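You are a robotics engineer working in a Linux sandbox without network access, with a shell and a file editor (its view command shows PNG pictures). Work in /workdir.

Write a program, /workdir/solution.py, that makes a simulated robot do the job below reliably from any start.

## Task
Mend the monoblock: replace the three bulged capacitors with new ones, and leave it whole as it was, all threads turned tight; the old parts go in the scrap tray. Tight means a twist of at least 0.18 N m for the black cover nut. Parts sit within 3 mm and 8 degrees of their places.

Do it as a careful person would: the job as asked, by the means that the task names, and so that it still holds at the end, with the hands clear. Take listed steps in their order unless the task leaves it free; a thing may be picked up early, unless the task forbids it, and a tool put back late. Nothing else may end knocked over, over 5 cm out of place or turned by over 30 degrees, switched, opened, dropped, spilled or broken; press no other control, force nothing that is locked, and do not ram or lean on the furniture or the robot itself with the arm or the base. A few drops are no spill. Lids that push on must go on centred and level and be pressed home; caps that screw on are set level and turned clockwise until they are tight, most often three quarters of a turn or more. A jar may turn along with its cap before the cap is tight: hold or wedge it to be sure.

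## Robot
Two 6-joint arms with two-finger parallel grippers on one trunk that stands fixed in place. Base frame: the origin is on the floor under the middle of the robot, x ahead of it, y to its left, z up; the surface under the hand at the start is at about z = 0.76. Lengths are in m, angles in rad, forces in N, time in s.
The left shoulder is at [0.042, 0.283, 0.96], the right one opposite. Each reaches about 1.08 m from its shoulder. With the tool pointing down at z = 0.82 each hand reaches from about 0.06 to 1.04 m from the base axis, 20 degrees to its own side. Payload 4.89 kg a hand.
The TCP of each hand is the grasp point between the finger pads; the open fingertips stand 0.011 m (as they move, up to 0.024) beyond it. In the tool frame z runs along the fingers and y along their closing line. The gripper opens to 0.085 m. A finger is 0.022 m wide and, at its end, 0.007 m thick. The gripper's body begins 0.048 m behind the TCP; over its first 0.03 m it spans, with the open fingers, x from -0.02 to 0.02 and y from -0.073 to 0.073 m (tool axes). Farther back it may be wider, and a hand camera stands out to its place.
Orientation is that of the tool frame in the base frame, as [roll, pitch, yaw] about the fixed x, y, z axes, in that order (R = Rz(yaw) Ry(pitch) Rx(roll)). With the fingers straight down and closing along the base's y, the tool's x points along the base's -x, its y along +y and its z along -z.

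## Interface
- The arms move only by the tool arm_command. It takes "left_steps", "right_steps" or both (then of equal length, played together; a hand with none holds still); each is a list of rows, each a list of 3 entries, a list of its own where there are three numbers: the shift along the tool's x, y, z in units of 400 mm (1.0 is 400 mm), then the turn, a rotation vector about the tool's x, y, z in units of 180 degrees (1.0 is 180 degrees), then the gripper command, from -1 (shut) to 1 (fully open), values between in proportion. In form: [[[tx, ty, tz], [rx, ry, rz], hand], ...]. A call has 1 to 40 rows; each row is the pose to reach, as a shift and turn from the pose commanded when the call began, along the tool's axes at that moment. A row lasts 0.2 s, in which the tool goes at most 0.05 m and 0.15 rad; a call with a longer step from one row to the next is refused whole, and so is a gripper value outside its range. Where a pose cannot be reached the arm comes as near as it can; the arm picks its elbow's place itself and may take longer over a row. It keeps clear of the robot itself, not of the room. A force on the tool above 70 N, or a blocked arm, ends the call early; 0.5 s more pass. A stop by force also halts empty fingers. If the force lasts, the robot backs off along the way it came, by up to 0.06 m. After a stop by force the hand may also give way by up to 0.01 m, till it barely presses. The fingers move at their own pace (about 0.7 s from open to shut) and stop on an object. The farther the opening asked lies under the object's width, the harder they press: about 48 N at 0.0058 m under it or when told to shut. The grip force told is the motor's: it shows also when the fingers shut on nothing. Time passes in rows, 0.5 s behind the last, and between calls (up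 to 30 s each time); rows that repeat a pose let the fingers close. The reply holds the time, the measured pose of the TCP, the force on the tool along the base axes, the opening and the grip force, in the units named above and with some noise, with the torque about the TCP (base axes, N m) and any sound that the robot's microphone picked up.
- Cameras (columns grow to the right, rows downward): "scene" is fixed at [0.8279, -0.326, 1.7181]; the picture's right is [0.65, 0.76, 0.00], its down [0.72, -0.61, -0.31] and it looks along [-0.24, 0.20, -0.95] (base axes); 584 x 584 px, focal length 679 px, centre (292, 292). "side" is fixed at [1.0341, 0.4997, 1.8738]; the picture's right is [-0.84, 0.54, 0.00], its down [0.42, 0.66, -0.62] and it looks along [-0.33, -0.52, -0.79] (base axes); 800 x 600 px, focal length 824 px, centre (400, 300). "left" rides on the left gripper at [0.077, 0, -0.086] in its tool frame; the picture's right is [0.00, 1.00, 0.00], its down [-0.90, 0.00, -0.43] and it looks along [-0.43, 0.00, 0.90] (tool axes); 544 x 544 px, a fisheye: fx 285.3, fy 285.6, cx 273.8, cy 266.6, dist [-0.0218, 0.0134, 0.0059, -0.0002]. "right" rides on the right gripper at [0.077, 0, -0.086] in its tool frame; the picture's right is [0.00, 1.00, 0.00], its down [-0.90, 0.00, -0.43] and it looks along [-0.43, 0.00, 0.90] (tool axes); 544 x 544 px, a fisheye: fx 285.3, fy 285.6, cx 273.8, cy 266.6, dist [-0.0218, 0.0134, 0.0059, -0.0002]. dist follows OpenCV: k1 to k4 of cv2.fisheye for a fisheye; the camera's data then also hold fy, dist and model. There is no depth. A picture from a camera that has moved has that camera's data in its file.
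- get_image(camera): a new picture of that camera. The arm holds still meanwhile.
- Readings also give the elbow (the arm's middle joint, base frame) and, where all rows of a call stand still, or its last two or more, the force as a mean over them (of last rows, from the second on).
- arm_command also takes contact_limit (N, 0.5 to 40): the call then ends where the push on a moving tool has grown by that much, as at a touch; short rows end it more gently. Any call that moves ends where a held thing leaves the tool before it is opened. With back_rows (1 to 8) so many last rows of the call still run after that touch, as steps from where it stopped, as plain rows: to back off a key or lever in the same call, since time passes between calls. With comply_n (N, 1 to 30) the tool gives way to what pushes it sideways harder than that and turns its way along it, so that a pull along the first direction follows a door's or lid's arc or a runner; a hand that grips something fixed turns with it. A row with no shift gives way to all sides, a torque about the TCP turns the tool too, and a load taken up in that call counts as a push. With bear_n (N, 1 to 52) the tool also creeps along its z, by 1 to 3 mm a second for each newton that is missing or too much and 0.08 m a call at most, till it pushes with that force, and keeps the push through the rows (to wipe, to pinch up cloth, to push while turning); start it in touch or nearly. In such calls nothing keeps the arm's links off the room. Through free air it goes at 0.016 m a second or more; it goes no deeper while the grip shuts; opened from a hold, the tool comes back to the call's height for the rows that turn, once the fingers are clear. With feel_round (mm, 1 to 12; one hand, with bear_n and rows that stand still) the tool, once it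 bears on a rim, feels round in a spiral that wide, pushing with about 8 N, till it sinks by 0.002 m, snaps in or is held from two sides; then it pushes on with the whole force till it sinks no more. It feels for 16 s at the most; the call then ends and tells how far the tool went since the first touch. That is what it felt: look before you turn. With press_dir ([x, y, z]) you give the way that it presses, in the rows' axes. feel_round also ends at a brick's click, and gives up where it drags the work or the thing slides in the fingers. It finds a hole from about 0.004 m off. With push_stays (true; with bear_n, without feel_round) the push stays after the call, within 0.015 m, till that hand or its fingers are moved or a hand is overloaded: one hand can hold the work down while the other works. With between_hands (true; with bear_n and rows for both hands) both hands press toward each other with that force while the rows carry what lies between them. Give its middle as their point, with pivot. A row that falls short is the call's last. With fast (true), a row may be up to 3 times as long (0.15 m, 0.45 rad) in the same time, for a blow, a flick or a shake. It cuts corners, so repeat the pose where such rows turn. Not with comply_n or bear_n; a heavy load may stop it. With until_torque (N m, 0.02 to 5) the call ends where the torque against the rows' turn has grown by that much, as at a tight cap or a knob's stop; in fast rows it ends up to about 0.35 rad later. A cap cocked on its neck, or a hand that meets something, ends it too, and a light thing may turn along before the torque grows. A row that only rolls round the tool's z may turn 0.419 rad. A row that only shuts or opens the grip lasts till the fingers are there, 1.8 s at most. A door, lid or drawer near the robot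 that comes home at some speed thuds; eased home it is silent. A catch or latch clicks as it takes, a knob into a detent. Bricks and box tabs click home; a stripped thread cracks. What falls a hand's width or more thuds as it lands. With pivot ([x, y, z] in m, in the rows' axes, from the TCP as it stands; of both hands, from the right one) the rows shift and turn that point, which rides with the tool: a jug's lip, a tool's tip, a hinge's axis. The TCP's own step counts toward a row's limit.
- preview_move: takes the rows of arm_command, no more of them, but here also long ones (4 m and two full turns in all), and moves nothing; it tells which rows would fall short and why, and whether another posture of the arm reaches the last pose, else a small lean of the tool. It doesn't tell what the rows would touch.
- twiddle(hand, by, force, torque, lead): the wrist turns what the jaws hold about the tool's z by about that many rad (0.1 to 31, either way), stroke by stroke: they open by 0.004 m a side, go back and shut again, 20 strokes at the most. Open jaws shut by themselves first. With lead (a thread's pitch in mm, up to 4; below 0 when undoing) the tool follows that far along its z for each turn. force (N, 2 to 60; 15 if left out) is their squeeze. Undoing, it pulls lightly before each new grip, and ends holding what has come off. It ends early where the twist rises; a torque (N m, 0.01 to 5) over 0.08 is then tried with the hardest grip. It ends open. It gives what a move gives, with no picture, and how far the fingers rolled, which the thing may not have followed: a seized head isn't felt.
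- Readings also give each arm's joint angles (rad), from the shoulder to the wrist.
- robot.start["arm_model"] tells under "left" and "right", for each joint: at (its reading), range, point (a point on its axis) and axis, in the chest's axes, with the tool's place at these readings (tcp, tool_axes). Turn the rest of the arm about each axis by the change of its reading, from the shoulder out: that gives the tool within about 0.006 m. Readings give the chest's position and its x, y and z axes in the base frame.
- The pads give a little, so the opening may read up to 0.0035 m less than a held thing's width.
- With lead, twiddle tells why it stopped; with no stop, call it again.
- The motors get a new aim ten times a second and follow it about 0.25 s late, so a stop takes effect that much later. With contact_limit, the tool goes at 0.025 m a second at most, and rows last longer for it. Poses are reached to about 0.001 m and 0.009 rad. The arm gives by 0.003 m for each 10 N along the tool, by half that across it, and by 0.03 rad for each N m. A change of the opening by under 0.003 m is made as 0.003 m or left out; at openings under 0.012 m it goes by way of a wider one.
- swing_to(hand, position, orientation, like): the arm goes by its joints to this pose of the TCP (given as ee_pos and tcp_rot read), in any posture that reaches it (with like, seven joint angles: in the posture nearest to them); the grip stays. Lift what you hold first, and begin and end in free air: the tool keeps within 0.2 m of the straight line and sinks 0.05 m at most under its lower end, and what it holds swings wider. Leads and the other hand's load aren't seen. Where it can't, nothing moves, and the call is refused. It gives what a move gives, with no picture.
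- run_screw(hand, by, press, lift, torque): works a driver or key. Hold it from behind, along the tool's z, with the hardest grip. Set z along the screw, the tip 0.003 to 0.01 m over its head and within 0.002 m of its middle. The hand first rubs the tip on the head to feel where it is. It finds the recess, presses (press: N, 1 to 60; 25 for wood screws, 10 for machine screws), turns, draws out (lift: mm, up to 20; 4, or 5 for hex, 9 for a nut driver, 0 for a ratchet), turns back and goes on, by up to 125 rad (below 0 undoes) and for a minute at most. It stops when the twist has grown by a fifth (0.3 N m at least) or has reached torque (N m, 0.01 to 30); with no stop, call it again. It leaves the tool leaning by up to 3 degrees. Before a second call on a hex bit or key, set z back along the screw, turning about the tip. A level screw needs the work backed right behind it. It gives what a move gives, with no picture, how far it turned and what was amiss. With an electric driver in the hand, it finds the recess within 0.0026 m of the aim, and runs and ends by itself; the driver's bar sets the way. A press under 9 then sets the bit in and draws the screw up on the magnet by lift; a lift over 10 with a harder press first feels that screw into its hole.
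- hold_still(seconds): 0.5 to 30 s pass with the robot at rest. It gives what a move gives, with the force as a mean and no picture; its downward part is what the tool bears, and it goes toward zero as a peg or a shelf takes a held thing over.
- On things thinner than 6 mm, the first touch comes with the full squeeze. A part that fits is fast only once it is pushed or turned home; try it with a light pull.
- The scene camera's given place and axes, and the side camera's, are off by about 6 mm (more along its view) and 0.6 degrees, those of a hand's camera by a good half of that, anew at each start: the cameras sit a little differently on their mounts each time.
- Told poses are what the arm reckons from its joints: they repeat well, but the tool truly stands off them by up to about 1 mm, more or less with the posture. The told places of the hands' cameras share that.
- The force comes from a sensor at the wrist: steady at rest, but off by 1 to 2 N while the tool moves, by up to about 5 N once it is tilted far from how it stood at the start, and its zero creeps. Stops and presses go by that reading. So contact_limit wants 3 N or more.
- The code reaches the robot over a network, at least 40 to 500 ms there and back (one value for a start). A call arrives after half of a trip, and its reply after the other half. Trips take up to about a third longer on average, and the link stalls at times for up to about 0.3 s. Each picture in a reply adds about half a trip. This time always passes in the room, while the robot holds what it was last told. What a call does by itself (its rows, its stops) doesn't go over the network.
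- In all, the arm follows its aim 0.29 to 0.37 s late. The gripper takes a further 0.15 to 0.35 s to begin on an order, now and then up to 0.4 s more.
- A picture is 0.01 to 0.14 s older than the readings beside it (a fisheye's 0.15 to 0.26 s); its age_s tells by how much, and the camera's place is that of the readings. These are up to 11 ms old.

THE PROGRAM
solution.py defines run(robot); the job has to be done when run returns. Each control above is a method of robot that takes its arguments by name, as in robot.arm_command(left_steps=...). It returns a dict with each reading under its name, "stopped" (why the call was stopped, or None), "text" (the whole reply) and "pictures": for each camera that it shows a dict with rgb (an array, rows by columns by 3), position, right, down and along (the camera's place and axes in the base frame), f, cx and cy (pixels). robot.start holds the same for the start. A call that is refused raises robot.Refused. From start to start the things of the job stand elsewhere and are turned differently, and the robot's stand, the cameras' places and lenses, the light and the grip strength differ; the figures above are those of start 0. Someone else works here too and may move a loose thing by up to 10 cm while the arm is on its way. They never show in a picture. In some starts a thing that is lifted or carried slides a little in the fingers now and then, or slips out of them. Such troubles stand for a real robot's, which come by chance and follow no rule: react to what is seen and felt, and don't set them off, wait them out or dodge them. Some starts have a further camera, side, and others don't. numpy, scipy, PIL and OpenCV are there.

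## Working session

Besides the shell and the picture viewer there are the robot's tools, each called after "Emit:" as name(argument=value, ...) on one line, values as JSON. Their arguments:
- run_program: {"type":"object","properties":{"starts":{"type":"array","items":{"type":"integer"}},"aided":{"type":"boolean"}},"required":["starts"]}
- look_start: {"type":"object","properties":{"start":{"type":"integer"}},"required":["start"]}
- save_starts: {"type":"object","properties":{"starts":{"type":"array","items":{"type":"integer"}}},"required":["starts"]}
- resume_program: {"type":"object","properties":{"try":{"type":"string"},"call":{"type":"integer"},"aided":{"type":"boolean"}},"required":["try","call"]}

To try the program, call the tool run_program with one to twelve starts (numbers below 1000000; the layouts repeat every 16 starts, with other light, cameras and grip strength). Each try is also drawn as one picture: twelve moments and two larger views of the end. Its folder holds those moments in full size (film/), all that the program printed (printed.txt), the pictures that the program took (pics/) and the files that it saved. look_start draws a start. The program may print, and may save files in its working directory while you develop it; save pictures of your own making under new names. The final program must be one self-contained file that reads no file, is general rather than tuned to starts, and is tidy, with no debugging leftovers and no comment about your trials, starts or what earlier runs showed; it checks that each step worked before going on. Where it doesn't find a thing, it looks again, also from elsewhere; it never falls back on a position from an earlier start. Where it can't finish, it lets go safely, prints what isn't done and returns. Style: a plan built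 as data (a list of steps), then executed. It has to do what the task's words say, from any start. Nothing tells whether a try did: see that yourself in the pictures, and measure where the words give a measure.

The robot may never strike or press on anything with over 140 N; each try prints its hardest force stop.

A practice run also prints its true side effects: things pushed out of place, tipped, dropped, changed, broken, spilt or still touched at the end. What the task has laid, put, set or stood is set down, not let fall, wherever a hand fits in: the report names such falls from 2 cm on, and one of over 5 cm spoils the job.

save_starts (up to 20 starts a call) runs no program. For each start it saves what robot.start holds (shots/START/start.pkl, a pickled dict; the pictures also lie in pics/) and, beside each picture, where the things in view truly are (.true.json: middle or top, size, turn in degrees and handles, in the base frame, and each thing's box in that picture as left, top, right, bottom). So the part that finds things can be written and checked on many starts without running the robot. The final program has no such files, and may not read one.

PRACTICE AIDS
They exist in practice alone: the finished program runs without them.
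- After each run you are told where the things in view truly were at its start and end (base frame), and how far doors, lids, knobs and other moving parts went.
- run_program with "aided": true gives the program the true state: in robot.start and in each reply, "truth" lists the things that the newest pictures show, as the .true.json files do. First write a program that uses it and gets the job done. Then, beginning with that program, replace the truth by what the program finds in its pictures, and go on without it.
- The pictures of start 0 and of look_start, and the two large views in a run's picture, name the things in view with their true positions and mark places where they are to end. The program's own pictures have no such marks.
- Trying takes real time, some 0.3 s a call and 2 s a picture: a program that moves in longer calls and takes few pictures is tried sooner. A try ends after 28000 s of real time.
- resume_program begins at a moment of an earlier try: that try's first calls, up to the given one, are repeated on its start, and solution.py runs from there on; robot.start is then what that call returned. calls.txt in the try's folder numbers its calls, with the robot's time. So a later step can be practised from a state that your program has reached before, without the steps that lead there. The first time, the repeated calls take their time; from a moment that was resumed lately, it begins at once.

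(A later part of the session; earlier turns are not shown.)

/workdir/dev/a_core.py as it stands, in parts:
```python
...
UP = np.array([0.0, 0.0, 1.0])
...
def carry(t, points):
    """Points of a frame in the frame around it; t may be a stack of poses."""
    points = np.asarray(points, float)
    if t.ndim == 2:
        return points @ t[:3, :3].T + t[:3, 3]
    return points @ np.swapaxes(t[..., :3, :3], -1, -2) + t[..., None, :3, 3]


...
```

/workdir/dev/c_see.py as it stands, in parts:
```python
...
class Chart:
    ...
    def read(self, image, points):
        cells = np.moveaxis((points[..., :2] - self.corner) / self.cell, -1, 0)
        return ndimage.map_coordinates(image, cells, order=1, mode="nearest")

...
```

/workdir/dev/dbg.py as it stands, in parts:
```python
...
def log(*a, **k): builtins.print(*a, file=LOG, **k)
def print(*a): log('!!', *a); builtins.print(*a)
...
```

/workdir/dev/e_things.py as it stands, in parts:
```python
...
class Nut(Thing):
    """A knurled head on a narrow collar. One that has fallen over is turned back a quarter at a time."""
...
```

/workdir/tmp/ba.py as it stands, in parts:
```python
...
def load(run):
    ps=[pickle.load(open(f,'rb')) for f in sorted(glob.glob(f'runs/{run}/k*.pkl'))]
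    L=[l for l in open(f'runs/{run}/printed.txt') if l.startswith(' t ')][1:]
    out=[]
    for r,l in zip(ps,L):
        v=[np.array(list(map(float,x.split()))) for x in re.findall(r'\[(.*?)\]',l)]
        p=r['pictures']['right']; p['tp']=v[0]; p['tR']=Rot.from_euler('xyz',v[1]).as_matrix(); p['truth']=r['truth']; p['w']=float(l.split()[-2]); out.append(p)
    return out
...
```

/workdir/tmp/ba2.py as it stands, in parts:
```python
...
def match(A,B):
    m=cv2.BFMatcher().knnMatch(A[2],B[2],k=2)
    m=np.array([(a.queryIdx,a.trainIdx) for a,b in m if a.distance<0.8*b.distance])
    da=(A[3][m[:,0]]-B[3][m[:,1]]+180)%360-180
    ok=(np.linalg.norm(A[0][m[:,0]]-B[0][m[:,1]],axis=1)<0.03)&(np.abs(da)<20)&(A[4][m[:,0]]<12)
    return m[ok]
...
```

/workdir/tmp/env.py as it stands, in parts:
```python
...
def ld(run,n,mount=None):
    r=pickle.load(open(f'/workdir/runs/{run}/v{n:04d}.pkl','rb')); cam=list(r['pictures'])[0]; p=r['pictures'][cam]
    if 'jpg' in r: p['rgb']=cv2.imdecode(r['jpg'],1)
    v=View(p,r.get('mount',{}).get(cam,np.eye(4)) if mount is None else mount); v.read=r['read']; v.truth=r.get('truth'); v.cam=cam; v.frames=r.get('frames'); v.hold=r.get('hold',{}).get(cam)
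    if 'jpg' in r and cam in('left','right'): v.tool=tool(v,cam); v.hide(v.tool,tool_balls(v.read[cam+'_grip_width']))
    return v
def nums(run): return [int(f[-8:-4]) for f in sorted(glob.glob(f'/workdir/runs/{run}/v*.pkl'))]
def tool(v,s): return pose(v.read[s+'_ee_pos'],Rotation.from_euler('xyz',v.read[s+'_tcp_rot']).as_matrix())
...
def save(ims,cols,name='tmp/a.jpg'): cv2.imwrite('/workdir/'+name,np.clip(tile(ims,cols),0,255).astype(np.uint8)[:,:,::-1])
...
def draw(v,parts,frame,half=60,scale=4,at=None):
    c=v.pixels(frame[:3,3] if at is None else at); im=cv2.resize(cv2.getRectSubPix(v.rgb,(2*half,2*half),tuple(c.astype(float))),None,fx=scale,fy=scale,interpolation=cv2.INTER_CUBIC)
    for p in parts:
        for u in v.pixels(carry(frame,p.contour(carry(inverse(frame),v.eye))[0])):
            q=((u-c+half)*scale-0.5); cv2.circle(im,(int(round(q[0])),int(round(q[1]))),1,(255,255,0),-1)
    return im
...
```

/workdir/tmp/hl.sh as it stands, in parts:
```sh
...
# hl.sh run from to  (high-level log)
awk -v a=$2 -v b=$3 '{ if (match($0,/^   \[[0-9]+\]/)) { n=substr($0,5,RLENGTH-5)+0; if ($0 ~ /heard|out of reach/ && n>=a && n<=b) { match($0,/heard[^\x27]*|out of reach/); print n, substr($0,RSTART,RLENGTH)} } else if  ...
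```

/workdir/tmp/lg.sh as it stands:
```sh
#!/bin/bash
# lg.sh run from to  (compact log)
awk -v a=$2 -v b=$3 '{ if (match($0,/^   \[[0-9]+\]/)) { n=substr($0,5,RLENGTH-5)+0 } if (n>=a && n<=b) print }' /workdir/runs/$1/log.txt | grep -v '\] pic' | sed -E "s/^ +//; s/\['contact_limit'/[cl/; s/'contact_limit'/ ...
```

```bash
cd /workdir && grep -n 'does not sit home' runs/027_start32/log.txt; awk '/does not sit home/{print NR}' runs/027_start32/log.txt | while read n; do sed -n "$((n-32)),$((n+25))p" runs/027_start32/log.txt | grep -v '\] pic' | cut -c1-200; done
```

```text
756:!! fit a new capacitor: a new capacitor does not sit home
   [558] 1025.5 R n1 0.7611 -0.0546 0.8501 y2.091 F 1.2 -0.2 0.2 Tz 0.02 w 0.0249 25.3  
   [559] 1026.8 R n3 0.7613 -0.0547 0.8378 y2.093 F 1.1 -0.3 0.1 Tz 0.01 w 0.0249 26.2 {'contact_limit': 5} 
   [560] 1028.0 R n2 0.7600 -0.0539 0.8378 y2.093 F 1.2 -0.6 0.2 Tz 0.02 w 0.0249 25.6  
   [561] 1029.2 R n2 0.7604 -0.0548 0.8376 y2.091 F 1.1 -0.4 0.1 Tz 0.02 w 0.0249 26.0  
   [562] 1030.3 R n2 0.7604 -0.0547 0.8376 y2.093 F 0.9 -0.4 0.1 Tz 0.02 w 0.0249 26.1  
   [563] 1032.4 R n14 0.7605 -0.0537 0.8314 y2.093 F 1.1 -0.3 -0.5 Tz 0.05 w 0.0249 26.5 {'contact_limit': 3.0} ["stopped in row 7 (right hand): the force on the tool changed by as much as was asked; 
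   lower right <0.7597 -0.0528 0.8091 y89.9 z[-0.  0. -1.]> 0.0070 -> 0.0056 
   [564] 1042.1 R n3 0.7590 -0.0538 0.8281 y2.107 F 0.4 -0.7 1.4 Tz 0.05 w 0.0249 25.1 {'bear_n': 30, 'feel_round': 3} ['the right tool went since the first touch: [-0.0013, 0.0002, -0.0025]', 'stoppe
   [565] 1043.0 R n1 0.7592 -0.0537 0.8433 y2.107 F 1.1 -0.3 -0.3 Tz 0.02 w 0.0249 25.7  
   [566] 1045.1 R n6 0.7612 -0.0543 0.8498 y2.093 F 0.6 -0.5 -0.1 Tz 0.03 w 0.0249 25.7  
   hold new capacitor match 0.74 shift [-0.35  0.02  0.63] turn [ 0.   -1.42 -0.  ]
   sight chassis<0.7378 -0.0108 0.7721 y-0.1 z[ 0. -0.  1.]> -> <0.7376 -0.0100 0.7721 y-0.5 z[ 0. -0.  1.]> m0.62
   [568] 1046.2 R n1 0.7611 -0.0541 0.8501 y2.093 F 0.8 -0.6 0.1 Tz 0.02 w 0.0249 26.0  
   [569] 1047.6 R n3 0.7613 -0.0542 0.8387 y2.093 F 0.9 -0.2 -0.1 Tz 0.03 w 0.0249 26.0 {'contact_limit': 5} 
   [570] 1048.8 R n2 0.7605 -0.0544 0.8382 y2.093 F 1.0 0.1 0.0 Tz 0.02 w 0.0249 25.9  
   [571] 1050.9 R n14 0.7603 -0.0543 0.8315 y2.093 F 1.2 0.0 0.2 Tz 0.05 w 0.0249 25.7 {'contact_limit': 3.0} ["stopped in row 8 (right hand): the force on the tool changed by as much as was asked; th
   lower right <0.7597 -0.0528 0.8091 y89.9 z[-0.  0. -1.]> 0.0070 -> 0.0051 
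   [572] 1061.3 R n3 0.7587 -0.0536 0.8284 y2.107 F 1.2 -0.6 2.0 Tz 0.01 w 0.0249 26.0 {'bear_n': 30, 'feel_round': 3} ['the right tool went since the first touch: [-0.0014, 0.0005, -0.0022]', 'stoppe
   [573] 1062.7 R n3 0.7588 -0.0537 0.8285 y2.107 F 1.6 0.2 -5.1 Tz 0.01 w 0.0249 25.9  
   [574] 1063.7 R n1 0.7588 -0.0537 0.8285 y2.107 F 0.4 -0.1 -0.7 Tz 0.01 w 0.0249 25.8  
   holds_fast -> True 
   [575] 1064.6 R n1 0.7587 -0.0537 0.8285 y2.107 F 1.0 -0.1 -0.1 Tz 0.02 w 0.0249 25.1  
   [576] 1066.0 R n1 0.7599 -0.0534 0.8284 y2.107 F 1.0 -0.2 0.7 Tz -0.02 w 0.0375 0.1  
   [577] 1067.4 R n3 0.7572 -0.0528 0.8682 y2.107 F 1.3 -0.3 -0.1 Tz -0.01 w 0.0375 0.0  
   [578] 1069.4 R n6 0.7601 -0.0528 0.8836 y2.482 F 0.5 -0.2 0.4 Tz 0.01 w 0.0852 0.0  
   [580] 1071.5 R n6 0.7600 -0.0528 0.8838 y0.485 F 0.9 -0.3 0.3 Tz 0.0 w 0.0852 0.1  
   [582] 1073.6 R n6 0.7602 -0.0527 0.8838 y-1.519 F 0.9 -0.4 0.4 Tz -0.01 w 0.0852 0.1  
   locate right chassis<0.7376 -0.0107 0.7721 y-0.3 z[ 0. -0.  1.]> [ 0.022 -0.042  0.052] ->  
!! fit a new capacitor: a new capacitor does not sit home
   [584] 1075.2 R n2 0.7602 -0.0527 0.8826 y-1.519 F 0.9 -0.1 0.4 Tz 0.0 w 0.0852 0.0  
   [586] 1077.4 R n6 0.7601 -0.0526 0.8827 y0.487 F 0.4 -0.4 0.3 Tz 0.01 w 0.0852 0.0  
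   [588] 1079.5 R n6 0.7601 -0.0526 0.8826 y2.484 F 0.6 -0.4 0.5 Tz 0.02 w 0.0852 0.0  
   locate right new capacitor<0.7596 -0.0535 0.8127 y89.7 z[ 0.04  0.03 -1.  ]> ->  
   read_stripe <0.7593 -0.0537 0.8127 y-0.0 z[ 0.  0. -1.]> -> <0.7593 -0.0537 0.8127 y89.4 z[ 0.  0. -1.]> 
   examine -> (new capacitor<0.7593 -0.0537 0.8127 y89.4 z[ 0.  0. -1.]> True) 
   [590] 1082.8 R n2 0.7601 -0.0528 0.8840 y2.482 F 0.5 -0.6 0.3 Tz 0.01 w 0.0852 0.1  
   [592] 1084.9 R n6 0.7600 -0.0528 0.8840 y0.482 F 0.9 -0.3 0.5 Tz 0.0 w 0.0852 0.1  
   [594] 1087.0 R n6 0.7600 -0.0528 0.8838 y-1.517 F 0.8 -0.1 0.6 Tz 0.0 w 0.0852 0.0  
   locate right chassis<0.7377 -0.0107 0.7720 y-0.3 z[ 0. -0.  1.]> [ 0.022 -0.042  0.052] ->  
   socket -0.0420 -> <0.0220 -0.0420 0.0370 y90.0 z[-0. -0. -1.]> 
   choose new capacitor<0.7593 -0.0537 0.8127 y89.4 z[ 0.  0. -1.]> arr192 arr192 -> (right <0.0000 0.0000 -0.0166 y-165.0 z[0. 0. 1.]> 0.0380) cpu 0.2
   [596] 1093.3 R n24 0.7599 -0.0533 0.8690 y1.295 F 1.4 -0.5 0.5 Tz 0.02 w 0.0384 0.1  
   sight new capacitor<0.7593 -0.0537 0.8127 y89.4 z[ 0.  0. -1.]> -> <0.7599 -0.0529 0.8127 y89.4 z[ 0.  0. -1.]> m0.50
   [598] 1095.0 R n2 0.7597 -0.0537 0.8507 y1.295 F 1.0 -0.1 1.0 Tz 0.03 w 0.0384 0.0 {'contact_limit': 5} 
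   [599] 1096.1 R n2 0.7595 -0.0536 0.8517 y1.295 F 0.8 -0.4 0.4 Tz 0.01 w 0.0384 0.1  
   [600] 1098.5 R n8 0.7597 -0.0536 0.8298 y1.295 F 1.0 -0.5 0.9 Tz 0.02 w 0.0384 0.0 {'contact_limit': 4.0} 
   [601] 1100.6 R n1 0.7597 -0.0536 0.8299 y1.295 F 0.8 -0.8 0.6 Tz 0.01 w 0.0249 26.0  
```

```bash
cd /workdir && grep -E '^   \[(564|572)\]' runs/027_start32/log.txt | cut -c100-600; bash tmp/lg.sh 027_start32 601 625 200; for s in 32 33 35 36 37 40 41 46 47; do echo $s; grep feel_round runs/027_start$s/log.txt | sed -E "s/.*\[([0-9]+)\] .*'feel_round': [0-9]\} /\1 /" | cut -c1-230; done
```

```text
0, 'feel_round': 3} ['the right tool went since the first touch: [-0.0013, 0.0002, -0.0025]', 'stopped in row 3 (right hand): it sank and bears again, or is held from two sides; the commanded pose is now the measured one']
0, 'feel_round': 3} ['the right tool went since the first touch: [-0.0014, 0.0005, -0.0022]', 'stopped in row 3 (right hand): it sank and bears again, or is held from two sides; the commanded pose is now the measured one']
[601] 1100.6 R n1 0.7597 -0.0536 0.8299 y1.295 F 0.8 -0.8 0.6 Tz 0.01 w 0.0249 26.0  
[602] 1102.3 R n5 0.7598 -0.0534 0.8486 y1.295 F 1.2 -0.4 -0.4 Tz 0.01 w 0.0249 26.1 {cl: 15} 
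[603] 1104.8 R n8 0.7598 -0.0526 0.8505 y1.304 F 0.8 -0.5 0.6 Tz 0.02 w 0.0249 25.8  
hold new capacitor match 0.52 shift [-1.16  0.04  0.67] turn [ 0.   -1.72  0.  ]
sight chassis<0.7377 -0.0107 0.7720 y-0.3> -> <0.7374 -0.0107 0.7720 y-0.3> m0.68
[605] 1106.0 R n1 0.7600 -0.0530 0.8504 y1.304 F 0.8 -0.7 0.9 Tz 0.01 w 0.0249 26.0  
[606] 1107.3 R n3 0.7598 -0.0530 0.8391 y1.304 F 0.9 -0.6 0.3 Tz 0.01 w 0.0249 25.9 {cl: 5} 
[607] 1108.5 R n2 0.7589 -0.0532 0.8393 y1.304 F 1.0 -0.6 0.4 Tz 0.02 w 0.0249 26.1  
[608] 1109.7 R n2 0.7597 -0.0537 0.8383 y1.304 F 0.8 -0.3 0.4 Tz 0.01 w 0.0249 26.0  
[609] 1110.8 R n2 0.7596 -0.0536 0.8384 y1.304 F 0.8 -0.3 0.3 Tz 0.01 w 0.0249 26.2  
[610] 1112.9 R n14 0.7599 -0.0529 0.8325 y1.304 F 1.3 -0.4 0.0 Tz -0.01 w 0.0249 25.7 {cl: 3.0} STOP8 the force on the tool changed by as much
lower right <0.7594 -0.0528 0.8090 y89.7> 0.0070 -> 0.0057 
[611] 1123.9 R n3 0.7583 -0.0509 0.8298 y1.313 F 0.3 -0.3 2.4 Tz 0.0 w 0.0249 25.9 {'bear_n': 30, 'feel_round': 3} ['the right tool went since the first touch: [-0.0015, 0.0019, -0.0022]', 'stopped in
[612] 1124.9 R n1 0.7585 -0.0511 0.8448 y1.315 F 0.6 -0.2 0.2 Tz 0.0 w 0.0249 25.3  
[613] 1127.1 R n7 0.7602 -0.0536 0.8506 y1.306 F 1.0 0.0 0.2 Tz 0.02 w 0.0249 25.3  
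hold new capacitor match 0.55 shift [-0.19  0.03  0.11] turn [0.01 1.4  0.  ]
sight chassis<0.7377 -0.0107 0.7720 y-0.3> -> <0.7373 -0.0106 0.7720 y-0.3> m0.69
[615] 1128.4 R n1 0.7598 -0.0542 0.8504 y1.306 F 1.0 0.0 0.2 Tz 0.01 w 0.0249 25.6  
[616] 1129.8 R n3 0.7597 -0.0544 0.8389 y1.306 F 0.9 -0.4 0.3 Tz 0.01 w 0.0249 26.5 {cl: 5} 
[617] 1131.0 R n2 0.7595 -0.0532 0.8386 y1.306 F 0.9 -0.7 0.6 Tz 0.03 w 0.0249 26.1  
[618] 1132.1 R n2 0.7590 -0.0543 0.8387 y1.306 F 1.4 -0.6 0.2 Tz 0.01 w 0.0249 25.4  
[619] 1133.3 R n2 0.7590 -0.0541 0.8386 y1.306 F 1.4 -0.5 0.3 Tz 0.01 w 0.0249 25.6  
[620] 1135.3 R n14 0.7596 -0.0541 0.8324 y1.306 F 1.7 0.1 0.9 Tz 0.04 w 0.0249 26.1 {cl: 3.0} STOP7 the force on the tool changed by as much
lower right <0.7594 -0.0528 0.8090 y89.7> 0.0070 -> 0.0055 
[621] 1143.8 R n3 0.7595 -0.0507 0.8295 y1.316 F 1.1 0.6 2.0 Tz 0.03 w 0.0249 25.9 {'bear_n': 30, 'feel_round': 3} ['the right tool went since the first touch: [-0.0001, 0.0032, -0.0026]', 'stopped in
[622] 1144.8 R n1 0.7600 -0.0508 0.8441 y1.316 F 1.2 -0.4 -0.2 Tz -0.01 w 0.0249 26.0  
[623] 1147.0 R n7 0.7593 -0.0535 0.8509 y1.308 F 0.9 -0.3 0.0 Tz 0.0 w 0.0249 25.8  
hold new capacitor match 0.58 shift [-0.18  0.03  0.18] turn [ 0.01  1.01 -0.  ]
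sight chassis<0.7377 -0.0107 0.7720 y-0.3> -> <0.7372 -0.0108 0.7720 y-0.6> m0.72
[625] 1148.2 R n1 0.7593 -0.0538 0.8514 y1.308 F 0.8 -0.3 0.1 Tz 0.02 w 0.0249 25.6  
32
413 ['the right tool went since the first touch: [0.0008, 0.0017, -0.0078]', 'heard: snap', 'stopped in row 3 (right hand): it sank and bears again, or is held from two sides; the commanded pose is now the measured one']
476 ['the right tool went since the first touch: [0.0009, 0.0009, -0.0078]', 'heard: snap', 'stopped in row 3 (right hand): it sank and bears again, or is held from two sides; the commanded pose is now the measured one']
564 ['the right tool went since the first touch: [-0.0013, 0.0002, -0.0025]', 'stopped in row 3 (right hand): it sank and bears again, or is held from two sides; the commanded pose is now the measured one']
572 ['the right tool went since the first touch: [-0.0014, 0.0005, -0.0022]', 'stopped in row 3 (right hand): it sank and bears again, or is held from two sides; the commanded pose is now the measured one']
611 ['the right tool went since the first touch: [-0.0015, 0.0019, -0.0022]', 'stopped in row 3 (right hand): it sank and bears again, or is held from two sides; the commanded pose is now the measured one']
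621 ['the right tool went since the first touch: [-0.0001, 0.0032, -0.0026]', 'stopped in row 3 (right hand): it sank and bears again, or is held from two sides; the commanded pose is now the measured one']
631 ['the right tool went since the first touch: [0.0003, 0.0019, -0.0147]', 'heard: snap', 'stopped in row 3 (right hand): it sank and bears again, or is held from two sides; the commanded pose is now the measured one']
33
436 ['the right tool went since the first touch: [0.0002, 0.0004, -0.012]', 'heard: snap', 'stopped in row 3 (right hand): it sank and bears again, or is held from two sides; the commanded pose is now the measured one']
501 ['the right tool went since the first touch: [0.0003, -0.0007, -0.0088]', 'heard: snap', 'stopped in row 3 (right hand): it sank and bears again, or is held from two sides; the commanded pose is now the measured one']
561 ['the right tool went since the first touch: [0.0001, 0.003, -0.003]', 'stopped in row 3 (right hand): it sank and bears again, or is held from two sides; the commanded pose is now the measured one']
571 ['the right tool went since the first touch: [0.0012, 0.002, -0.0109]', 'heard: snap', 'stopped in row 3 (right hand): it sank and bears again, or is held from two sides; the commanded pose is now the measured one']
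35
421 ['the right tool went since the first touch: [0.0018, 0.0001, -0.0064]', 'heard: snap', 'stopped in row 3 (right hand): it sank and bears again, or is held from two sides; the commanded pose is now the measured one']
482 ['the right tool went since the first touch: [0.0014, 0.0005, -0.0051]', 'heard: snap', 'stopped in row 3 (right hand): it sank and bears again, or is held from two sides; the commanded pose is now the measured one']
545 ['the right tool went since the first touch: [0.0015, 0.0006, -0.0059]', 'heard: snap', 'stopped in row 3 (right hand): it sank and bears again, or is held from two sides; the commanded pose is now the measured one']
36
419 ['the right tool went since the first touch: [0.0003, 0.0004, -0.0066]', 'heard: snap', 'stopped in row 3 (right hand): it sank and bears again, or is held from two sides; the commanded pose is now the measured one']
502 ['the right tool went since the first touch: [0.0006, 0.0022, -0.0061]', 'heard: snap', 'stopped in row 3 (right hand): it sank and bears again, or is held from two sides; the commanded pose is now the measured one']
602 ['the right tool went since the first touch: [0.0017, 0.0003, -0.0054]', 'heard: snap', 'stopped in row 3 (right hand): it sank and bears again, or is held from two sides; the commanded pose is now the measured one']
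37
445 ['the right tool went since the first touch: [-0.001, -0.002, -0.0024]', 'stopped in row 3 (right hand): it sank and bears again, or is held from two sides; the commanded pose is now the measured one']
455 ['the right tool went since the first touch: [0.0001, -0.0002, -0.0132]', 'heard: snap', 'stopped in row 3 (right hand): it sank and bears again, or is held from two sides; the commanded pose is now the measured one']
526 ['the right tool went since the first touch: [0.0006, 0.0014, -0.007]', 'heard: snap', 'stopped in row 3 (right hand): it sank and bears again, or is held from two sides; the commanded pose is now the measured one']
583 ['the right tool went since the first touch: [-0.0016, 0.0011, -0.0023]', 'stopped in row 3 (right hand): it sank and bears again, or is held from two sides; the commanded pose is now the measured one']
593 ['the right tool went since the first touch: [0.0012, 0.0021, -0.012]', 'heard: snap', 'stopped in row 3 (right hand): it sank and bears again, or is held from two sides; the commanded pose is now the measured one']
40
421 ['the right tool went since the first touch: [0.0019, 0.001, -0.0062]', 'heard: snap', 'stopped in row 3 (right hand): it sank and bears again, or is held from two sides; the commanded pose is now the measured one']
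485 ['the right tool went since the first touch: [0.0005, -0.0012, -0.0072]', 'heard: snap', 'stopped in row 3 (right hand): it sank and bears again, or is held from two sides; the commanded pose is now the measured one']
573 ['the right tool went since the first touch: [0.0008, 0.0007, -0.0062]', 'heard: snap', 'stopped in row 3 (right hand): it sank and bears again, or is held from two sides; the commanded pose is now the measured one']
41
426 ['the right tool went since the first touch: [0.0015, -0.0012, -0.0099]', 'heard: snap', 'stopped in row 3 (right hand): it sank and bears again, or is held from two sides; the commanded pose is now the measured one']
488 ['the right tool went since the first touch: [0.0001, 0.0012, -0.0068]', 'heard: snap', 'stopped in row 3 (right hand): it sank and bears again, or is held from two sides; the commanded pose is now the measured one']
574 ['the right tool went since the first touch: [0.0009, 0.002, -0.0107]', 'heard: snap', 'stopped in row 3 (right hand): it sank and bears again, or is held from two sides; the commanded pose is now the measured one']
46
655 ['the right tool went since the first touch: [0.0005, 0.0007, -0.0079]', 'heard: snap', 'stopped in row 3 (right hand): it sank and bears again, or is held from two sides; the commanded pose is now the measured one']
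837 ['the right tool went since the first touch: [-0.0006, -0.0008, -0.0059]', 'heard: snap', 'stopped in row 3 (right hand): it sank and bears again, or is held from two sides; the commanded pose is now the measured one']
997 ['the right tool went since the first touch: [0.0002, -0.0001, -0.0114]', 'heard: snap', 'stopped in row 3 (right hand): it sank and bears again, or is held from two sides; the commanded pose is now the measured one']
47
419 ['the right tool went since the first touch: [0.0008, 0.0016, -0.0081]', 'heard: snap', 'stopped in row 3 (right hand): it sank and bears again, or is held from two sides; the commanded pose is now the measured one']
495 ['the right tool went since the first touch: [0.0009, -0.0005, -0.0102]', 'heard: snap', 'stopped in row 3 (right hand): it sank and bears again, or is held from two sides; the commanded pose is now the measured one']
583 ['the right tool went since the first touch: [0.0006, 0.0005, -0.0116]', 'heard: snap', 'stopped in row 3 (right hand): it sank and bears again, or is held from two sides; the commanded pose is now the measured one']
```

```bash
cd /workdir && bash tmp/lg.sh 027_start33 655 735 170 | grep -vE '^(sight|locate)' | awk 'NR<=48'
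```

```text
[655] 1117.6 L n2 0.6177 0.1084 0.8216 y-0.526 F 0.2 0.0 -0.3 Tz -0.01 w 0.0368 0.1  
[656] 1119.9 L n8 0.6178 0.1086 0.7990 y-0.526 F 0.6 -0.4 -0.1 Tz 0.01 w 0.0368 0.1 {cl: 4.0} 
[657] 1121.2 L n1 0.6178 0.1085 0.7990 y-0.526 F 0.4 -0.4 0.0 Tz 0.01 w 0.0241 23.1  
[658] 1122.9 L n5 0.6176 0.1084 0.8185 y-0.526 F 0.2 0.2 -1.1 Tz -0.02 w 0.0241 23.6 {cl: 15} 
[659] 1128.8 L n25 0.7394 0.0212 0.9073 y2.266 F -0.4 0.3 -0.6 Tz 0.01 w 0.0241 23.5  
hold cover nut match 0.94 shift [-0.53 -0.    0.28] turn [-0.   0.3  0. ]
[661] 1129.9 L n1 0.7394 0.0202 0.9081 y2.266 F 0.1 0.0 -1.1 Tz -0.01 w 0.0241 23.3  
[662] 1131.4 L n4 0.7396 0.0203 0.8887 y2.266 F 0.3 -0.2 -0.7 Tz 0.01 w 0.0241 22.3 {cl: 5} 
[663] 1132.5 L n2 0.7402 0.0210 0.8873 y2.266 F 0.4 -0.1 -0.2 Tz 0.01 w 0.0241 23.5  
[664] 1133.6 L n2 0.7411 0.0202 0.8882 y2.266 F 0.0 0.1 -0.7 Tz 0.01 w 0.0241 23.7  
[665] 1134.7 L n2 0.7393 0.0203 0.8883 y2.266 F 0.1 -0.1 -1.2 Tz 0.0 w 0.0241 22.9  
[666] 1136.7 L n9 0.7398 0.0203 0.8821 y2.266 F 0.1 0.0 0.9 Tz 0.03 w 0.0241 23.1 {cl: 3.0} STOP7 the force on the tool changed by as much
lower left <0.7398 0.0210 0.8555 y70.0> -> -0.0010 
[667] 1140.2 L n14 0.7395 0.0213 0.8813 y2.950 F 0.0 -1.0 0.0 Tz 0.02 w 0.0241 23.1  
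[668] 1141.5 L n3 0.7393 0.0207 0.8838 y2.952 F 0.6 0.1 -0.9 Tz 0.01 w 0.0241 22.0  
holds_fast -> False 
[669] 1142.5 L n1 0.7395 0.0206 0.8987 y2.952 F 0.0 -0.1 -0.8 Tz -0.02 w 0.0241 22.6  
[670] 1151.3 L n40 0.7396 0.0211 0.9071 y1.995 F 0.3 -0.1 -0.8 Tz -0.01 w 0.0241 22.3  
[671] 1152.6 L n3 0.7396 0.0210 0.9079 y2.269 F 0.3 0.0 -0.8 Tz -0.01 w 0.0241 22.6  
hold cover nut match 0.92 shift [-1.57 -0.   -0.76] turn [-0.   -0.35 -0.  ]
[673] 1153.7 L n1 0.7402 0.0201 0.9077 y2.268 F 0.4 -0.4 -0.9 Tz 0.0 w 0.0241 22.0  
[674] 1155.4 L n5 0.7405 0.0200 0.8873 y2.268 F 0.3 -0.2 -0.5 Tz 0.02 w 0.0241 22.7 {cl: 5} 
[675] 1156.5 L n2 0.7410 0.0194 0.8872 y2.268 F 0.3 -0.1 -0.2 Tz 0.03 w 0.0235 22.1  
[676] 1158.7 L n9 0.7412 0.0192 0.8800 y2.268 F 0.2 -0.2 0.9 Tz 0.02 w 0.0235 22.4 {cl: 3.0} STOP8 the force on the tool changed by as much
lower left <0.7395 0.0212 0.8555 y70.0> -> -0.0024 
[677] 1162.2 L n14 0.7408 0.0192 0.8799 y2.950 F -0.5 -0.1 2.2 Tz 0.01 w 0.0235 22.1  
[678] 1163.5 L n3 0.7406 0.0195 0.8822 y2.953 F 0.4 -0.2 -0.7 Tz 0.0 w 0.0235 22.3  
holds_fast -> False 
[679] 1164.4 L n1 0.7407 0.0195 0.8974 y2.953 F 0.4 -0.1 -0.8 Tz -0.01 w 0.0235 21.6  
[680] 1173.2 L n40 0.7407 0.0194 0.9068 y2.002 F 0.4 -0.1 -0.9 Tz -0.02 w 0.0235 22.1  
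[681] 1174.5 L n3 0.7406 0.0193 0.9076 y2.267 F 0.2 -0.3 -1.1 Tz -0.03 w 0.0235 21.8  
hold cover nut match 0.95 shift [ 0.05 -0.01 -0.37] turn [-0.   -0.39 -0.  ]
[683] 1175.6 L n1 0.7406 0.0193 0.9075 y2.266 F 0.3 -0.4 -0.9 Tz -0.02 w 0.0235 22.4  
[684] 1177.3 L n5 0.7406 0.0195 0.8873 y2.266 F 0.5 -0.2 -0.2 Tz 0.02 w 0.0235 21.9 {cl: 5} 
[685] 1179.5 L n9 0.7404 0.0195 0.8800 y2.266 F 0.3 0.3 0.8 Tz 0.01 w 0.0235 22.5 {cl: 3.0} STOP8 the force on the tool changed by as much
lower left <0.7394 0.0209 0.8555 y70.0> -> -0.0020 
[686] 1183.0 L n14 0.7405 0.0197 0.8799 y2.953 F -0.4 -0.9 1.9 Tz 0.02 w 0.0235 22.2  
[687] 1184.3 L n3 0.7405 0.0199 0.8825 y2.953 F 0.3 -0.1 -0.3 Tz -0.02 w 0.0235 22.1  
holds_fast -> False 
[688] 1185.2 L n1 0.7403 0.0198 0.8973 y2.953 F 0.0 0.1 -1.0 Tz -0.03 w 0.0235 22.0  
[689] 1194.1 L n40 0.7406 0.0197 0.9062 y2.000 F 0.2 -0.5 -0.5 Tz -0.01 w 0.0235 20.9  
[690] 1195.4 L n3 0.7407 0.0198 0.9072 y2.264 F 0.0 -0.1 -0.7 Tz -0.03 w 0.0235 21.4  
hold cover nut match 0.96 shift [ 0.02 -0.01 -0.27] turn [-0.   -0.27 -0.  ]
[692] 1196.5 L n1 0.7407 0.0198 0.9072 y2.264 F 0.0 -0.3 -0.7 Tz -0.01 w 0.0235 20.8  
[693] 1198.2 L n5 0.7400 0.0199 0.8864 y2.264 F 0.1 -0.2 -0.5 Tz -0.01 w 0.0235 21.3 {cl: 5} 
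[694] 1199.3 L n2 0.7405 0.0204 0.8870 y2.264 F -0.1 -0.3 -0.3 Tz -0.02 w 0.0235 21.6  
[695] 1200.4 L n2 0.7404 0.0204 0.8869 y2.264 F 0.0 -0.4 -0.2 Tz -0.02 w 0.0235 21.9  
[696] 1201.5 L n2 0.7397 0.0197 0.8867 y2.264 F -0.2 0.0 -0.6 Tz 0.0 w 0.0235 21.4  
```

```bash
cd /workdir && for s in 32 33 35 36 37 40 46 47; do echo "-- $s"; awk '/== step 14/{p=1} p' runs/027_start$s/log.txt | grep -E 'hold cover nut|lower|holds_fast|!!|sight cover<' | sed -E 's/ z\[[-0. ]*1\.\]//g; s/sight cover<[^>]*> -> //; s/hold cover nut match//; s/ +/ /g' | tr -d '\n' | sed 's/\(True\|False\)/\1\n/g' | cut -c1-230; echo; done
```

```text
-- 32
 0.79 shift [-0.63 0.01 0.37] turn [0. 0.51 0. ] <0.7361 -0.0106 0.8019 y-1.4> m0.79 lower left <0.7382 0.0720 0.8549 y28.3> -> -0.0013  holds_fast -> True
  0.83 shift [-0.47 0. 0.11] turn [ 0. 0.15 -0. ] <0.7371 -0.0115 0.8021 y-1.3> m0.83 lower right <0.7362 -0.0945 0.8551 y81.1> -> -0.0011  holds_fast -> True
 !! LEFT 0 t 1625.5

-- 33
 0.94 shift [-0.53 -0. 0.28] turn [-0. 0.3 0. ] <0.7389 -0.0621 0.8025 y-0.4> m0.70 lower left <0.7398 0.0210 0.8555 y70.0> -> -0.0010  holds_fast -> False
  0.92 shift [-1.57 -0. -0.76] turn [-0. -0.35 -0. ] <0.7390 -0.0627 0.8025 y-0.4> m0.75 lower left <0.7395 0.0212 0.8555 y70.0> -> -0.0024  holds_fast -> False
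  0.95 shift [ 0.05 -0.01 -0.37] turn [-0. -0.39 -0. ] <0.7388 -0.0627 0.8025 y-0.4> m0.79 lower left <0.7394 0.0209 0.8555 y70.0> -> -0.0020  holds_fast -> False
  0.96 shift [ 0.02 -0.01 -0.27] turn [-0. -0.27 -0. ] <0.7389 -0.0630 0.8025 y-0.3> m0.71 lower left <0.7393 0.0214 0.8555 y70.0> -> -0.0021  holds_fast -> False
  0.97 shift [-1.07 0.01 0.07] turn [0. 0.34 0. ] <0.7395 -0.0631 0.8025 y-0.7> m0.72 lower left <0.7395 0.0219 0.8555 y70.0> -> -0.0022  holds_fast -> False
 !! screw a cover nut tight: a cover nut does not take its thread 0.98 shift [ 0.02 -0. 0.05] turn [0. 0.08 0. ] lower left <0.6185 0.0695 0.7719 y179.9> 0.0000 -> -0.0017  0.96 shift [-0.73 0. 0.11] turn [-0. 0.17 0. ] <0.7395 -0
  0.85 shift [-0.33 0.01 -0.1 ] turn [ 0. -0.02 -0. ] <0.7407 -0.0605 0.8019 y-0.3> m0.59 lower right <0.7400 -0.1433 0.8549 y17.6> -> -0.0012  holds_fast -> True
 !! LEFT 0 t 1607.3

-- 35
 0.92 shift [-0.47 0. 0.3 ] turn [ 0. 0.3 -0. ] <0.7873 -0.0103 0.8021 y-0.6> m0.76 lower left <0.7882 0.0731 0.8551 y90.0> -> -0.0017  holds_fast -> True
  0.89 shift [-0.09 0.02 0.15] turn [0. 0.2 0. ] <0.7885 -0.0114 0.8023 y-0.5> m0.60 lower right <0.7882 -0.0939 0.8553 y64.6> -> -0.0018  holds_fast -> True
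 !! LEFT 0 t 1507.1

-- 36
 0.87 shift [-0.87 0.02 0.41] turn [0. 0.48 0. ] <0.8382 -0.0115 0.8022 y-0.5> m0.70 lower left <0.8390 0.0714 0.8551 y16.3> -> -0.0006  holds_fast -> True
  0.84 shift [-0.35 0.01 0.08] turn [0. 0.11 0. ] <0.8381 -0.0120 0.8020 y-1.3> m0.50 lower right <0.8379 -0.0950 0.8550 y18.1> -> -0.0014  holds_fast -> True
 !! LEFT 0 t 1699.8

-- 37
 0.70 shift [-0.23 0.03 -0.08] turn [0. 0.02 0. ] <0.7875 -0.0618 0.8023 y-0.4> m0.75 lower left <0.7881 0.0212 0.8553 y71.7> -> -0.0013  holds_fast -> False
  0.76 shift [-0.89 0.03 -0.14] turn [ 0. 0.15 -0. ] <0.7877 -0.0617 0.8023 y-0.5> m0.77 lower left <0.7886 0.0212 0.8553 y71.7> -> -0.0006  holds_fast -> True
  0.90 shift [-0.28 -0.01 0.09] turn [-0. 0.03 0. ] <0.7881 -0.0618 0.8020 y-0.5> m0.64 lower right <0.7879 -0.1446 0.8550 y1.2> -> -0.0007  holds_fast -> True
 !! LEFT 0 t 1661.1

-- 40
 0.79 shift [-0.32 0.03 0.1 ] turn [0. 0.21 0. ] <0.7870 -0.0608 0.8029 y-0.6> m0.71 lower left <0.7878 0.0224 0.8558 y71.8> -> -0.0016  holds_fast -> True
  0.83 shift [-0.73 -0.01 -0.06] turn [-0. 0.03 -0. ] None m0.69 0.80 shift [-0.07 -0. 0.13] turn [0. 0.04 0. ] <0.7873 -0.0589 0.8026 y-0.3> m0.55 lower right <0.7871 -0.1418 0.8556 y-13.6> -> -0.0016  holds_fast -> True
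 !! LEFT 0 t 1529.4

-- 46
 0.87 shift [0.13 0.02 0.55] turn [0. 0.3 0. ] <0.7880 -0.0609 0.8023 y-0.1> m0.71 lower left <0.7882 0.0220 0.8553 y41.8> -> -0.0017  holds_fast -> True
  0.86 shift [-1.16 0.02 -0.14] turn [0. 0.15 0. ] <0.7871 -0.0598 0.8022 y0.2> m0.63 lower right <0.7880 -0.1425 0.8552 y16.3> -> -0.0000  holds_fast -> True
 !! LEFT 0 t 2355.0

-- 47
 0.78 shift [-0.41 0.01 0.33] turn [0. 0.4 0. ] <0.7372 -0.0098 0.8012 y-0.3> m0.77 lower left <0.7378 0.0729 0.8542 y73.3> -> -0.0003  holds_fast -> True
  0.79 shift [-0.34 0.02 0.06] turn [ 0. 0.1 -0. ] <0.7374 -0.0097 0.8019 y-0.2> m0.72 lower right <0.7380 -0.0926 0.8549 y96.2> -> -0.0011  holds_fast -> True
 !! LEFT 0 t 1500.0
```

```bash
cd /workdir && cat > tmp/t12.py <<'EOF'
exec(open('/workdir/tmp/env.py').read())
run='027_start33'; ims=[]
for n in nums(run):
    if 659<=n<=760:
        v=ld(run,n)
        if v.hold:
            T=[t for t in v.truth if 'nut' in t['name'] and t['centre'][2]>0.8]; fr=v.tool@v.hold[1]
            C=[t for t in v.truth if 'finned' in t['name']]
            print(n,carry(fr,UP*0.007),[t['centre'] for t in T],v.hold[1][:3,3],[(t['centre'],t['turn']) for t in C])
            ims.append(draw(v,Nut.looks,fr,60,3))
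save(ims[:10],5)
EOF
python3 tmp/t12.py
```

```text
Traceback (most recent call last):
  File "/workdir/tmp/t12.py", line 9, in <module>
    print(n,carry(fr,UP*0.007),[t['centre'] for t in T],v.hold[1][:3,3],[(t['centre'],t['turn']) for t in C])
                                                                                      ~^^^^^^^^
KeyError: 'turn'
```

```bash
cd /workdir && sed -i "s/(t\['centre'\],t\['turn'\])/[x for k,x in t.items() if k in('centre','yaw_deg','turned','turn_deg')]/" tmp/t12.py && python3 tmp/t12.py && awk '/does not take its thread/{p=1} p' runs/027_start33/log.txt | grep -E 'hold cover nut|lower|holds_fast|!!|sight cover<|locate' | head -12
```

```text
660 [0.7393 0.0212 0.887 ] [[0.739, 0.022, 0.887]] [-0.      0.      0.0273] [[[0.739, -0.061, 0.835]]]
672 [0.739  0.0215 0.8873] [[0.739, 0.022, 0.89]] [-0.0006 -0.      0.0276] [[[0.739, -0.062, 0.835]]]
682 [0.7393 0.0209 0.8878] [[0.74, 0.02, 0.89]] [-0.0021 -0.      0.0268] [[[0.739, -0.062, 0.835]]]
691 [0.7395 0.0213 0.8877] [[0.74, 0.021, 0.889]] [-0.0021 -0.      0.0265] [[[0.739, -0.062, 0.835]]]
703 [0.7396 0.0215 0.8872] [[0.74, 0.022, 0.889]] [-0.0021 -0.      0.0262] [[[0.74, -0.062, 0.835]]]
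714 [0.6183 0.0698 0.7986] [[0.619, 0.072, 0.801]] [-0.0031 -0.      0.0263] [[[0.74, -0.062, 0.835]]]
744 [0.7401 0.0203 0.8872] [[0.74, 0.021, 0.888]] [0.0002 0.     0.0275] [[[0.74, -0.062, 0.835]]]
!! screw a cover nut tight: a cover nut does not take its thread
   hold cover nut match 0.98 shift [ 0.02 -0.    0.05] turn [0.   0.08 0.  ]
   lower left <0.6185 0.0695 0.7719 y179.9 z[0. 0. 1.]> 0.0000 -> -0.0017 
   locate left cover<0.7397 -0.0627 0.8025 y-0.5 z[-0.  0.  1.]> [0.    0.083 0.053] ->  
   locate left cover nut<0.6202 0.0715 0.7714 y179.9 z[-0.  0.  1.]> ->  
   hold cover nut match 0.96 shift [-0.73  0.    0.11] turn [-0.    0.17  0.  ]
   sight cover<0.7397 -0.0627 0.8025 y-0.5 z[-0.  0.  1.]> -> <0.7395 -0.0630 0.8025 y-0.7 z[-0.  0.  1.]> m0.71
   lower left <0.7405 0.0203 0.8555 y10.0 z[0. 0. 1.]> -> -0.0012 
   holds_fast -> True 
   locate right cover<0.7406 -0.0603 0.8019 y-0.4 z[-0.  0.  1.]> [ 0.    -0.083  0.053] ->  
   locate right cover nut<0.6281 -0.1721 0.7716 y179.9 z[0. 0. 1.]> ->  
   hold cover nut match 0.85 shift [-0.33  0.01 -0.1 ] turn [ 0.   -0.02 -0.  ]
```

```bash
cd /workdir && cat > tmp/t13.py <<'EOF'
import re,glob,pickle,numpy as np,os
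NAME={'cover nut':'cover nut','new capacitor':'new capacitor','bulged capacitor':'bulged','hold-down bar':'clamp bar','cover':'finned'}
for run in sorted(glob.glob('/workdir/runs/0[12][0-9]_start*')):
    if not os.path.exists(run+'/log.txt') or run[14:17]<'017': continue
    L=open(run+'/log.txt',errors='ignore').read().split('\n'); ns=[int(f[-8:-4]) for f in sorted(glob.glob(run+'/v*.pkl'))]
    def tr(n,name):
        try: return [np.array(t['centre']) for t in pickle.load(open(f'{run}/v{n:04d}.pkl','rb')).get('truth') or [] if name in t['name'] and 'centre' in t]
        except Exception: return []
    for i,l in enumerate(L):
        m=re.match(r'\s+\[(\d+)\] ([\d.]+) [LR] n\d+ (\S+) (\S+) (\S+)',l)
        if m: cur=m
        if 'slipped out' in l:
            name=l.split(': the ')[1].replace(' slipped out of the fingers',''); n=int(cur.group(1)); p=np.array([float(cur.group(k)) for k in (3,4,5)])
            before=[c for k in [k for k in ns if k<n][-14:] for c in tr(k,NAME[name])]
            after=[c for k in [k for k in ns if k>n][:9] for c in tr(k,NAME[name]) if all(np.linalg.norm(c-b)>0.003 for b in before)]
            print(run[14:],'inj' if 'DROPPED' in L[i-1] else 'NAT',name,p.round(3),(after[0]-p*[1,1,0]).round(3) if after else None)
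EOF
python3 tmp/t13.py | sort -k3,4 | cut -c1-110
```

```text
021_start0 inj bulged capacitor [ 0.709 -0.235  0.92 ] [0.005 0.039 0.784]
021_start18 inj bulged capacitor [ 0.862 -0.015  0.908] [0.018 0.002 0.809]
021_start19 inj bulged capacitor [ 0.809 -0.056  0.906] [0.022 0.004 0.809]
021_start22 inj bulged capacitor [ 0.764 -0.013  0.894] [0.017 0.003 0.809]
021_start24 inj bulged capacitor [ 0.812 -0.2    0.905] [0.171 0.025 0.772]
021_start28 inj bulged capacitor [ 0.751 -0.221  0.917] [0.098 0.096 0.784]
020_start7 NAT cover [ 0.838 -0.01   0.906] [-0.037  0.251  0.83 ]
021_start18 inj cover [ 0.835 -0.096  0.952] [-0.027  0.356  0.825]
021_start20 inj cover [ 0.829 -0.242  0.909] None
021_start20 inj cover [ 0.836 -0.137  0.948] [-0.006 -0.108  0.826]
021_start7 inj cover [ 0.817 -0.5    0.893] None
021_start7 inj cover [ 0.835 -0.092  0.948] [-0.021 -0.099  0.837]
024_start27 inj cover [ 0.871 -0.534  0.948] None
020_start10 NAT cover [0.719 0.211 0.872] [ 0.02  -0.271  0.904]
021_start17 inj cover [0.726 0.096 0.952] [-0.007 -0.038  0.831]
021_start28 inj cover [0.763 0.215 0.951] [-0.019 -0.048  0.82 ]
024_start21 inj cover [0.768 0.17  0.952] [ 0.001 -0.041  0.805]
024_start24 inj cover [0.77  0.052 0.949] [-0.028  0.051  0.819]
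017_start9 NAT cover nut [0.656 0.03  0.904] [ 0.017 -0.005  0.855]
020_start9 NAT cover nut [0.59  0.063 0.893] [-0.009  0.003  0.779]
021_start17 inj cover nut [0.618 0.11  0.849] [0.001 0.    0.779]
021_start18 NAT cover nut [0.838 0.073 0.899] [-0.     0.     0.861]
021_start18 inj cover nut [ 0.769 -0.085  0.904] [ 0.014 -0.002  0.862]
021_start19 inj cover nut [0.699 0.108 0.894] [-0.011  0.003  0.779]
021_start20 inj cover nut [ 0.718 -0.02   0.904] [ 0.005 -0.004  0.779]
021_start22 inj cover nut [0.631 0.115 0.892] [ 0.108 -0.042  0.889]
021_start24 inj cover nut [0.668 0.071 0.82 ] [ 0.001 -0.     0.779]
021_start25 NAT cover nut [0.688 0.024 0.895] [ 0.    -0.001  0.861]
021_start25 inj cover nut [ 0.568 -0.19   0.819] [-0.001 -0.     0.779]
021_start27 inj cover nut [ 0.831 -0.205  0.903] [ 0.048 -0.07   0.784]
021_start28 inj cover nut [ 0.668 -0.28   0.82 ] [ 0.001 -0.     0.779]
021_start7 inj cover nut [ 0.774 -0.091  0.905] [0.011 0.    0.862]
022_start20 inj cover nut [0.718 0.119 0.821] [0.001 0.001 0.779]
022_start7 NAT cover nut [ 0.717 -0.089  0.905] [0.01  0.    0.779]
024_start24 inj cover nut [ 0.683 -0.114  0.894] [-0.009  0.001  0.779]
024_start27 inj cover nut [ 0.868 -0.021  0.904] [-0.023  0.043  0.779]
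027_start41 NAT cover nut [0.58  0.066 0.892] [-0.326 -0.875  0.012]
027_start47 NAT cover nut [ 0.738 -0.093  0.899] [ 0.    -0.     0.861]
021_start18 inj hold-down bar [0.769 0.132 0.879] [-0.002  0.004  0.78 ]
021_start25 inj hold-down bar [0.675 0.098 0.907] [ 0.023 -0.09   0.829]
021_start28 inj hold-down bar [0.698 0.191 0.813] [0.   0.   0.78]
021_start7 inj hold-down bar [0.773 0.122 0.906] [ 0.036 -0.059  0.812]
024_start7 inj hold-down bar [0.706 0.218 0.878] [-0.247  0.048  0.007]
021_start0 inj new capacitor [ 0.761 -0.012  0.855] [-0.006  0.003  0.81 ]
021_start17 NAT new capacitor [ 0.764 -0.088  0.907] [ 0.022 -0.095  0.785]
021_start17 inj new capacitor [ 0.758 -0.229  0.908] [0.003 0.168 0.83 ]
021_start18 NAT new capacitor [ 0.842 -0.178  0.839] [-0.012  0.048  0.784]
021_start18 NAT new capacitor [ 0.858 -0.096  0.907] [-0.104  0.128  0.785]
021_start18 inj new capacitor [ 0.734 -0.132  0.833] [ 0.006 -0.002  0.785]
021_start19 inj new capacitor [ 0.687 -0.16   0.836] [ 0.003 -0.001  0.785]
021_start19 inj new capacitor [ 0.769 -0.254  0.837] [-0.005  0.041  0.784]
021_start20 inj new capacitor [ 0.742 -0.256  0.823] [-0.014  0.005  0.784]
021_start20 inj new capacitor [ 0.86  -0.088  0.908] [ 0.018 -0.041  0.784]
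021_start22 inj new capacitor [ 0.693 -0.24   0.836] [-0.082 -0.02   0.785]
021_start28 inj new capacitor [ 0.73  -0.178  0.853] [-1.704 -0.635  0.013]
021_start7 NAT new capacitor [ 0.743 -0.142  0.817] [-0.007  0.015  0.785]
021_start7 inj new capacitor [ 0.806 -0.165  0.833] [-0.008  0.018  0.785]
021_start7 inj new capacitor [ 0.86  -0.137  0.907] [-0.029 -0.084  0.785]
022_start9 inj new capacitor [ 0.587 -0.22   0.836] [-0.001  0.004  0.785]
022_start9 inj new capacitor [ 0.713 -0.02   0.906] [0.024 0.035 0.806]
024_start24 inj new capacitor [ 0.707 -0.408  0.851] [ 0.014 -0.072  0.773]
024_start24 inj new capacitor [ 0.806 -0.02   0.878] [ 0.011 -0.073  0.812]
024_start27 inj new capacitor [ 0.808 -0.25   0.823] [0.007 0.008 0.785]
024_start27 inj new capacitor [ 0.842 -0.323  0.835] [0.039 0.011 0.784]
024_start27 inj new capacitor [ 0.906 -0.149  0.849] [-0.018 -0.003  0.807]
024_start30 inj new capacitor [ 0.685 -0.304  0.822] [0.007 0.005 0.784]
024_start31 inj new capacitor [ 0.76  -0.053  0.906] [ 0.029 -0.085  0.785]
027_start46 NAT new capacitor [ 0.699 -0.209  0.831] [ 0.007 -0.017  0.784]
027_start46 NAT new capacitor [ 0.787 -0.23   0.839] [-0.023  0.005  0.785]
```

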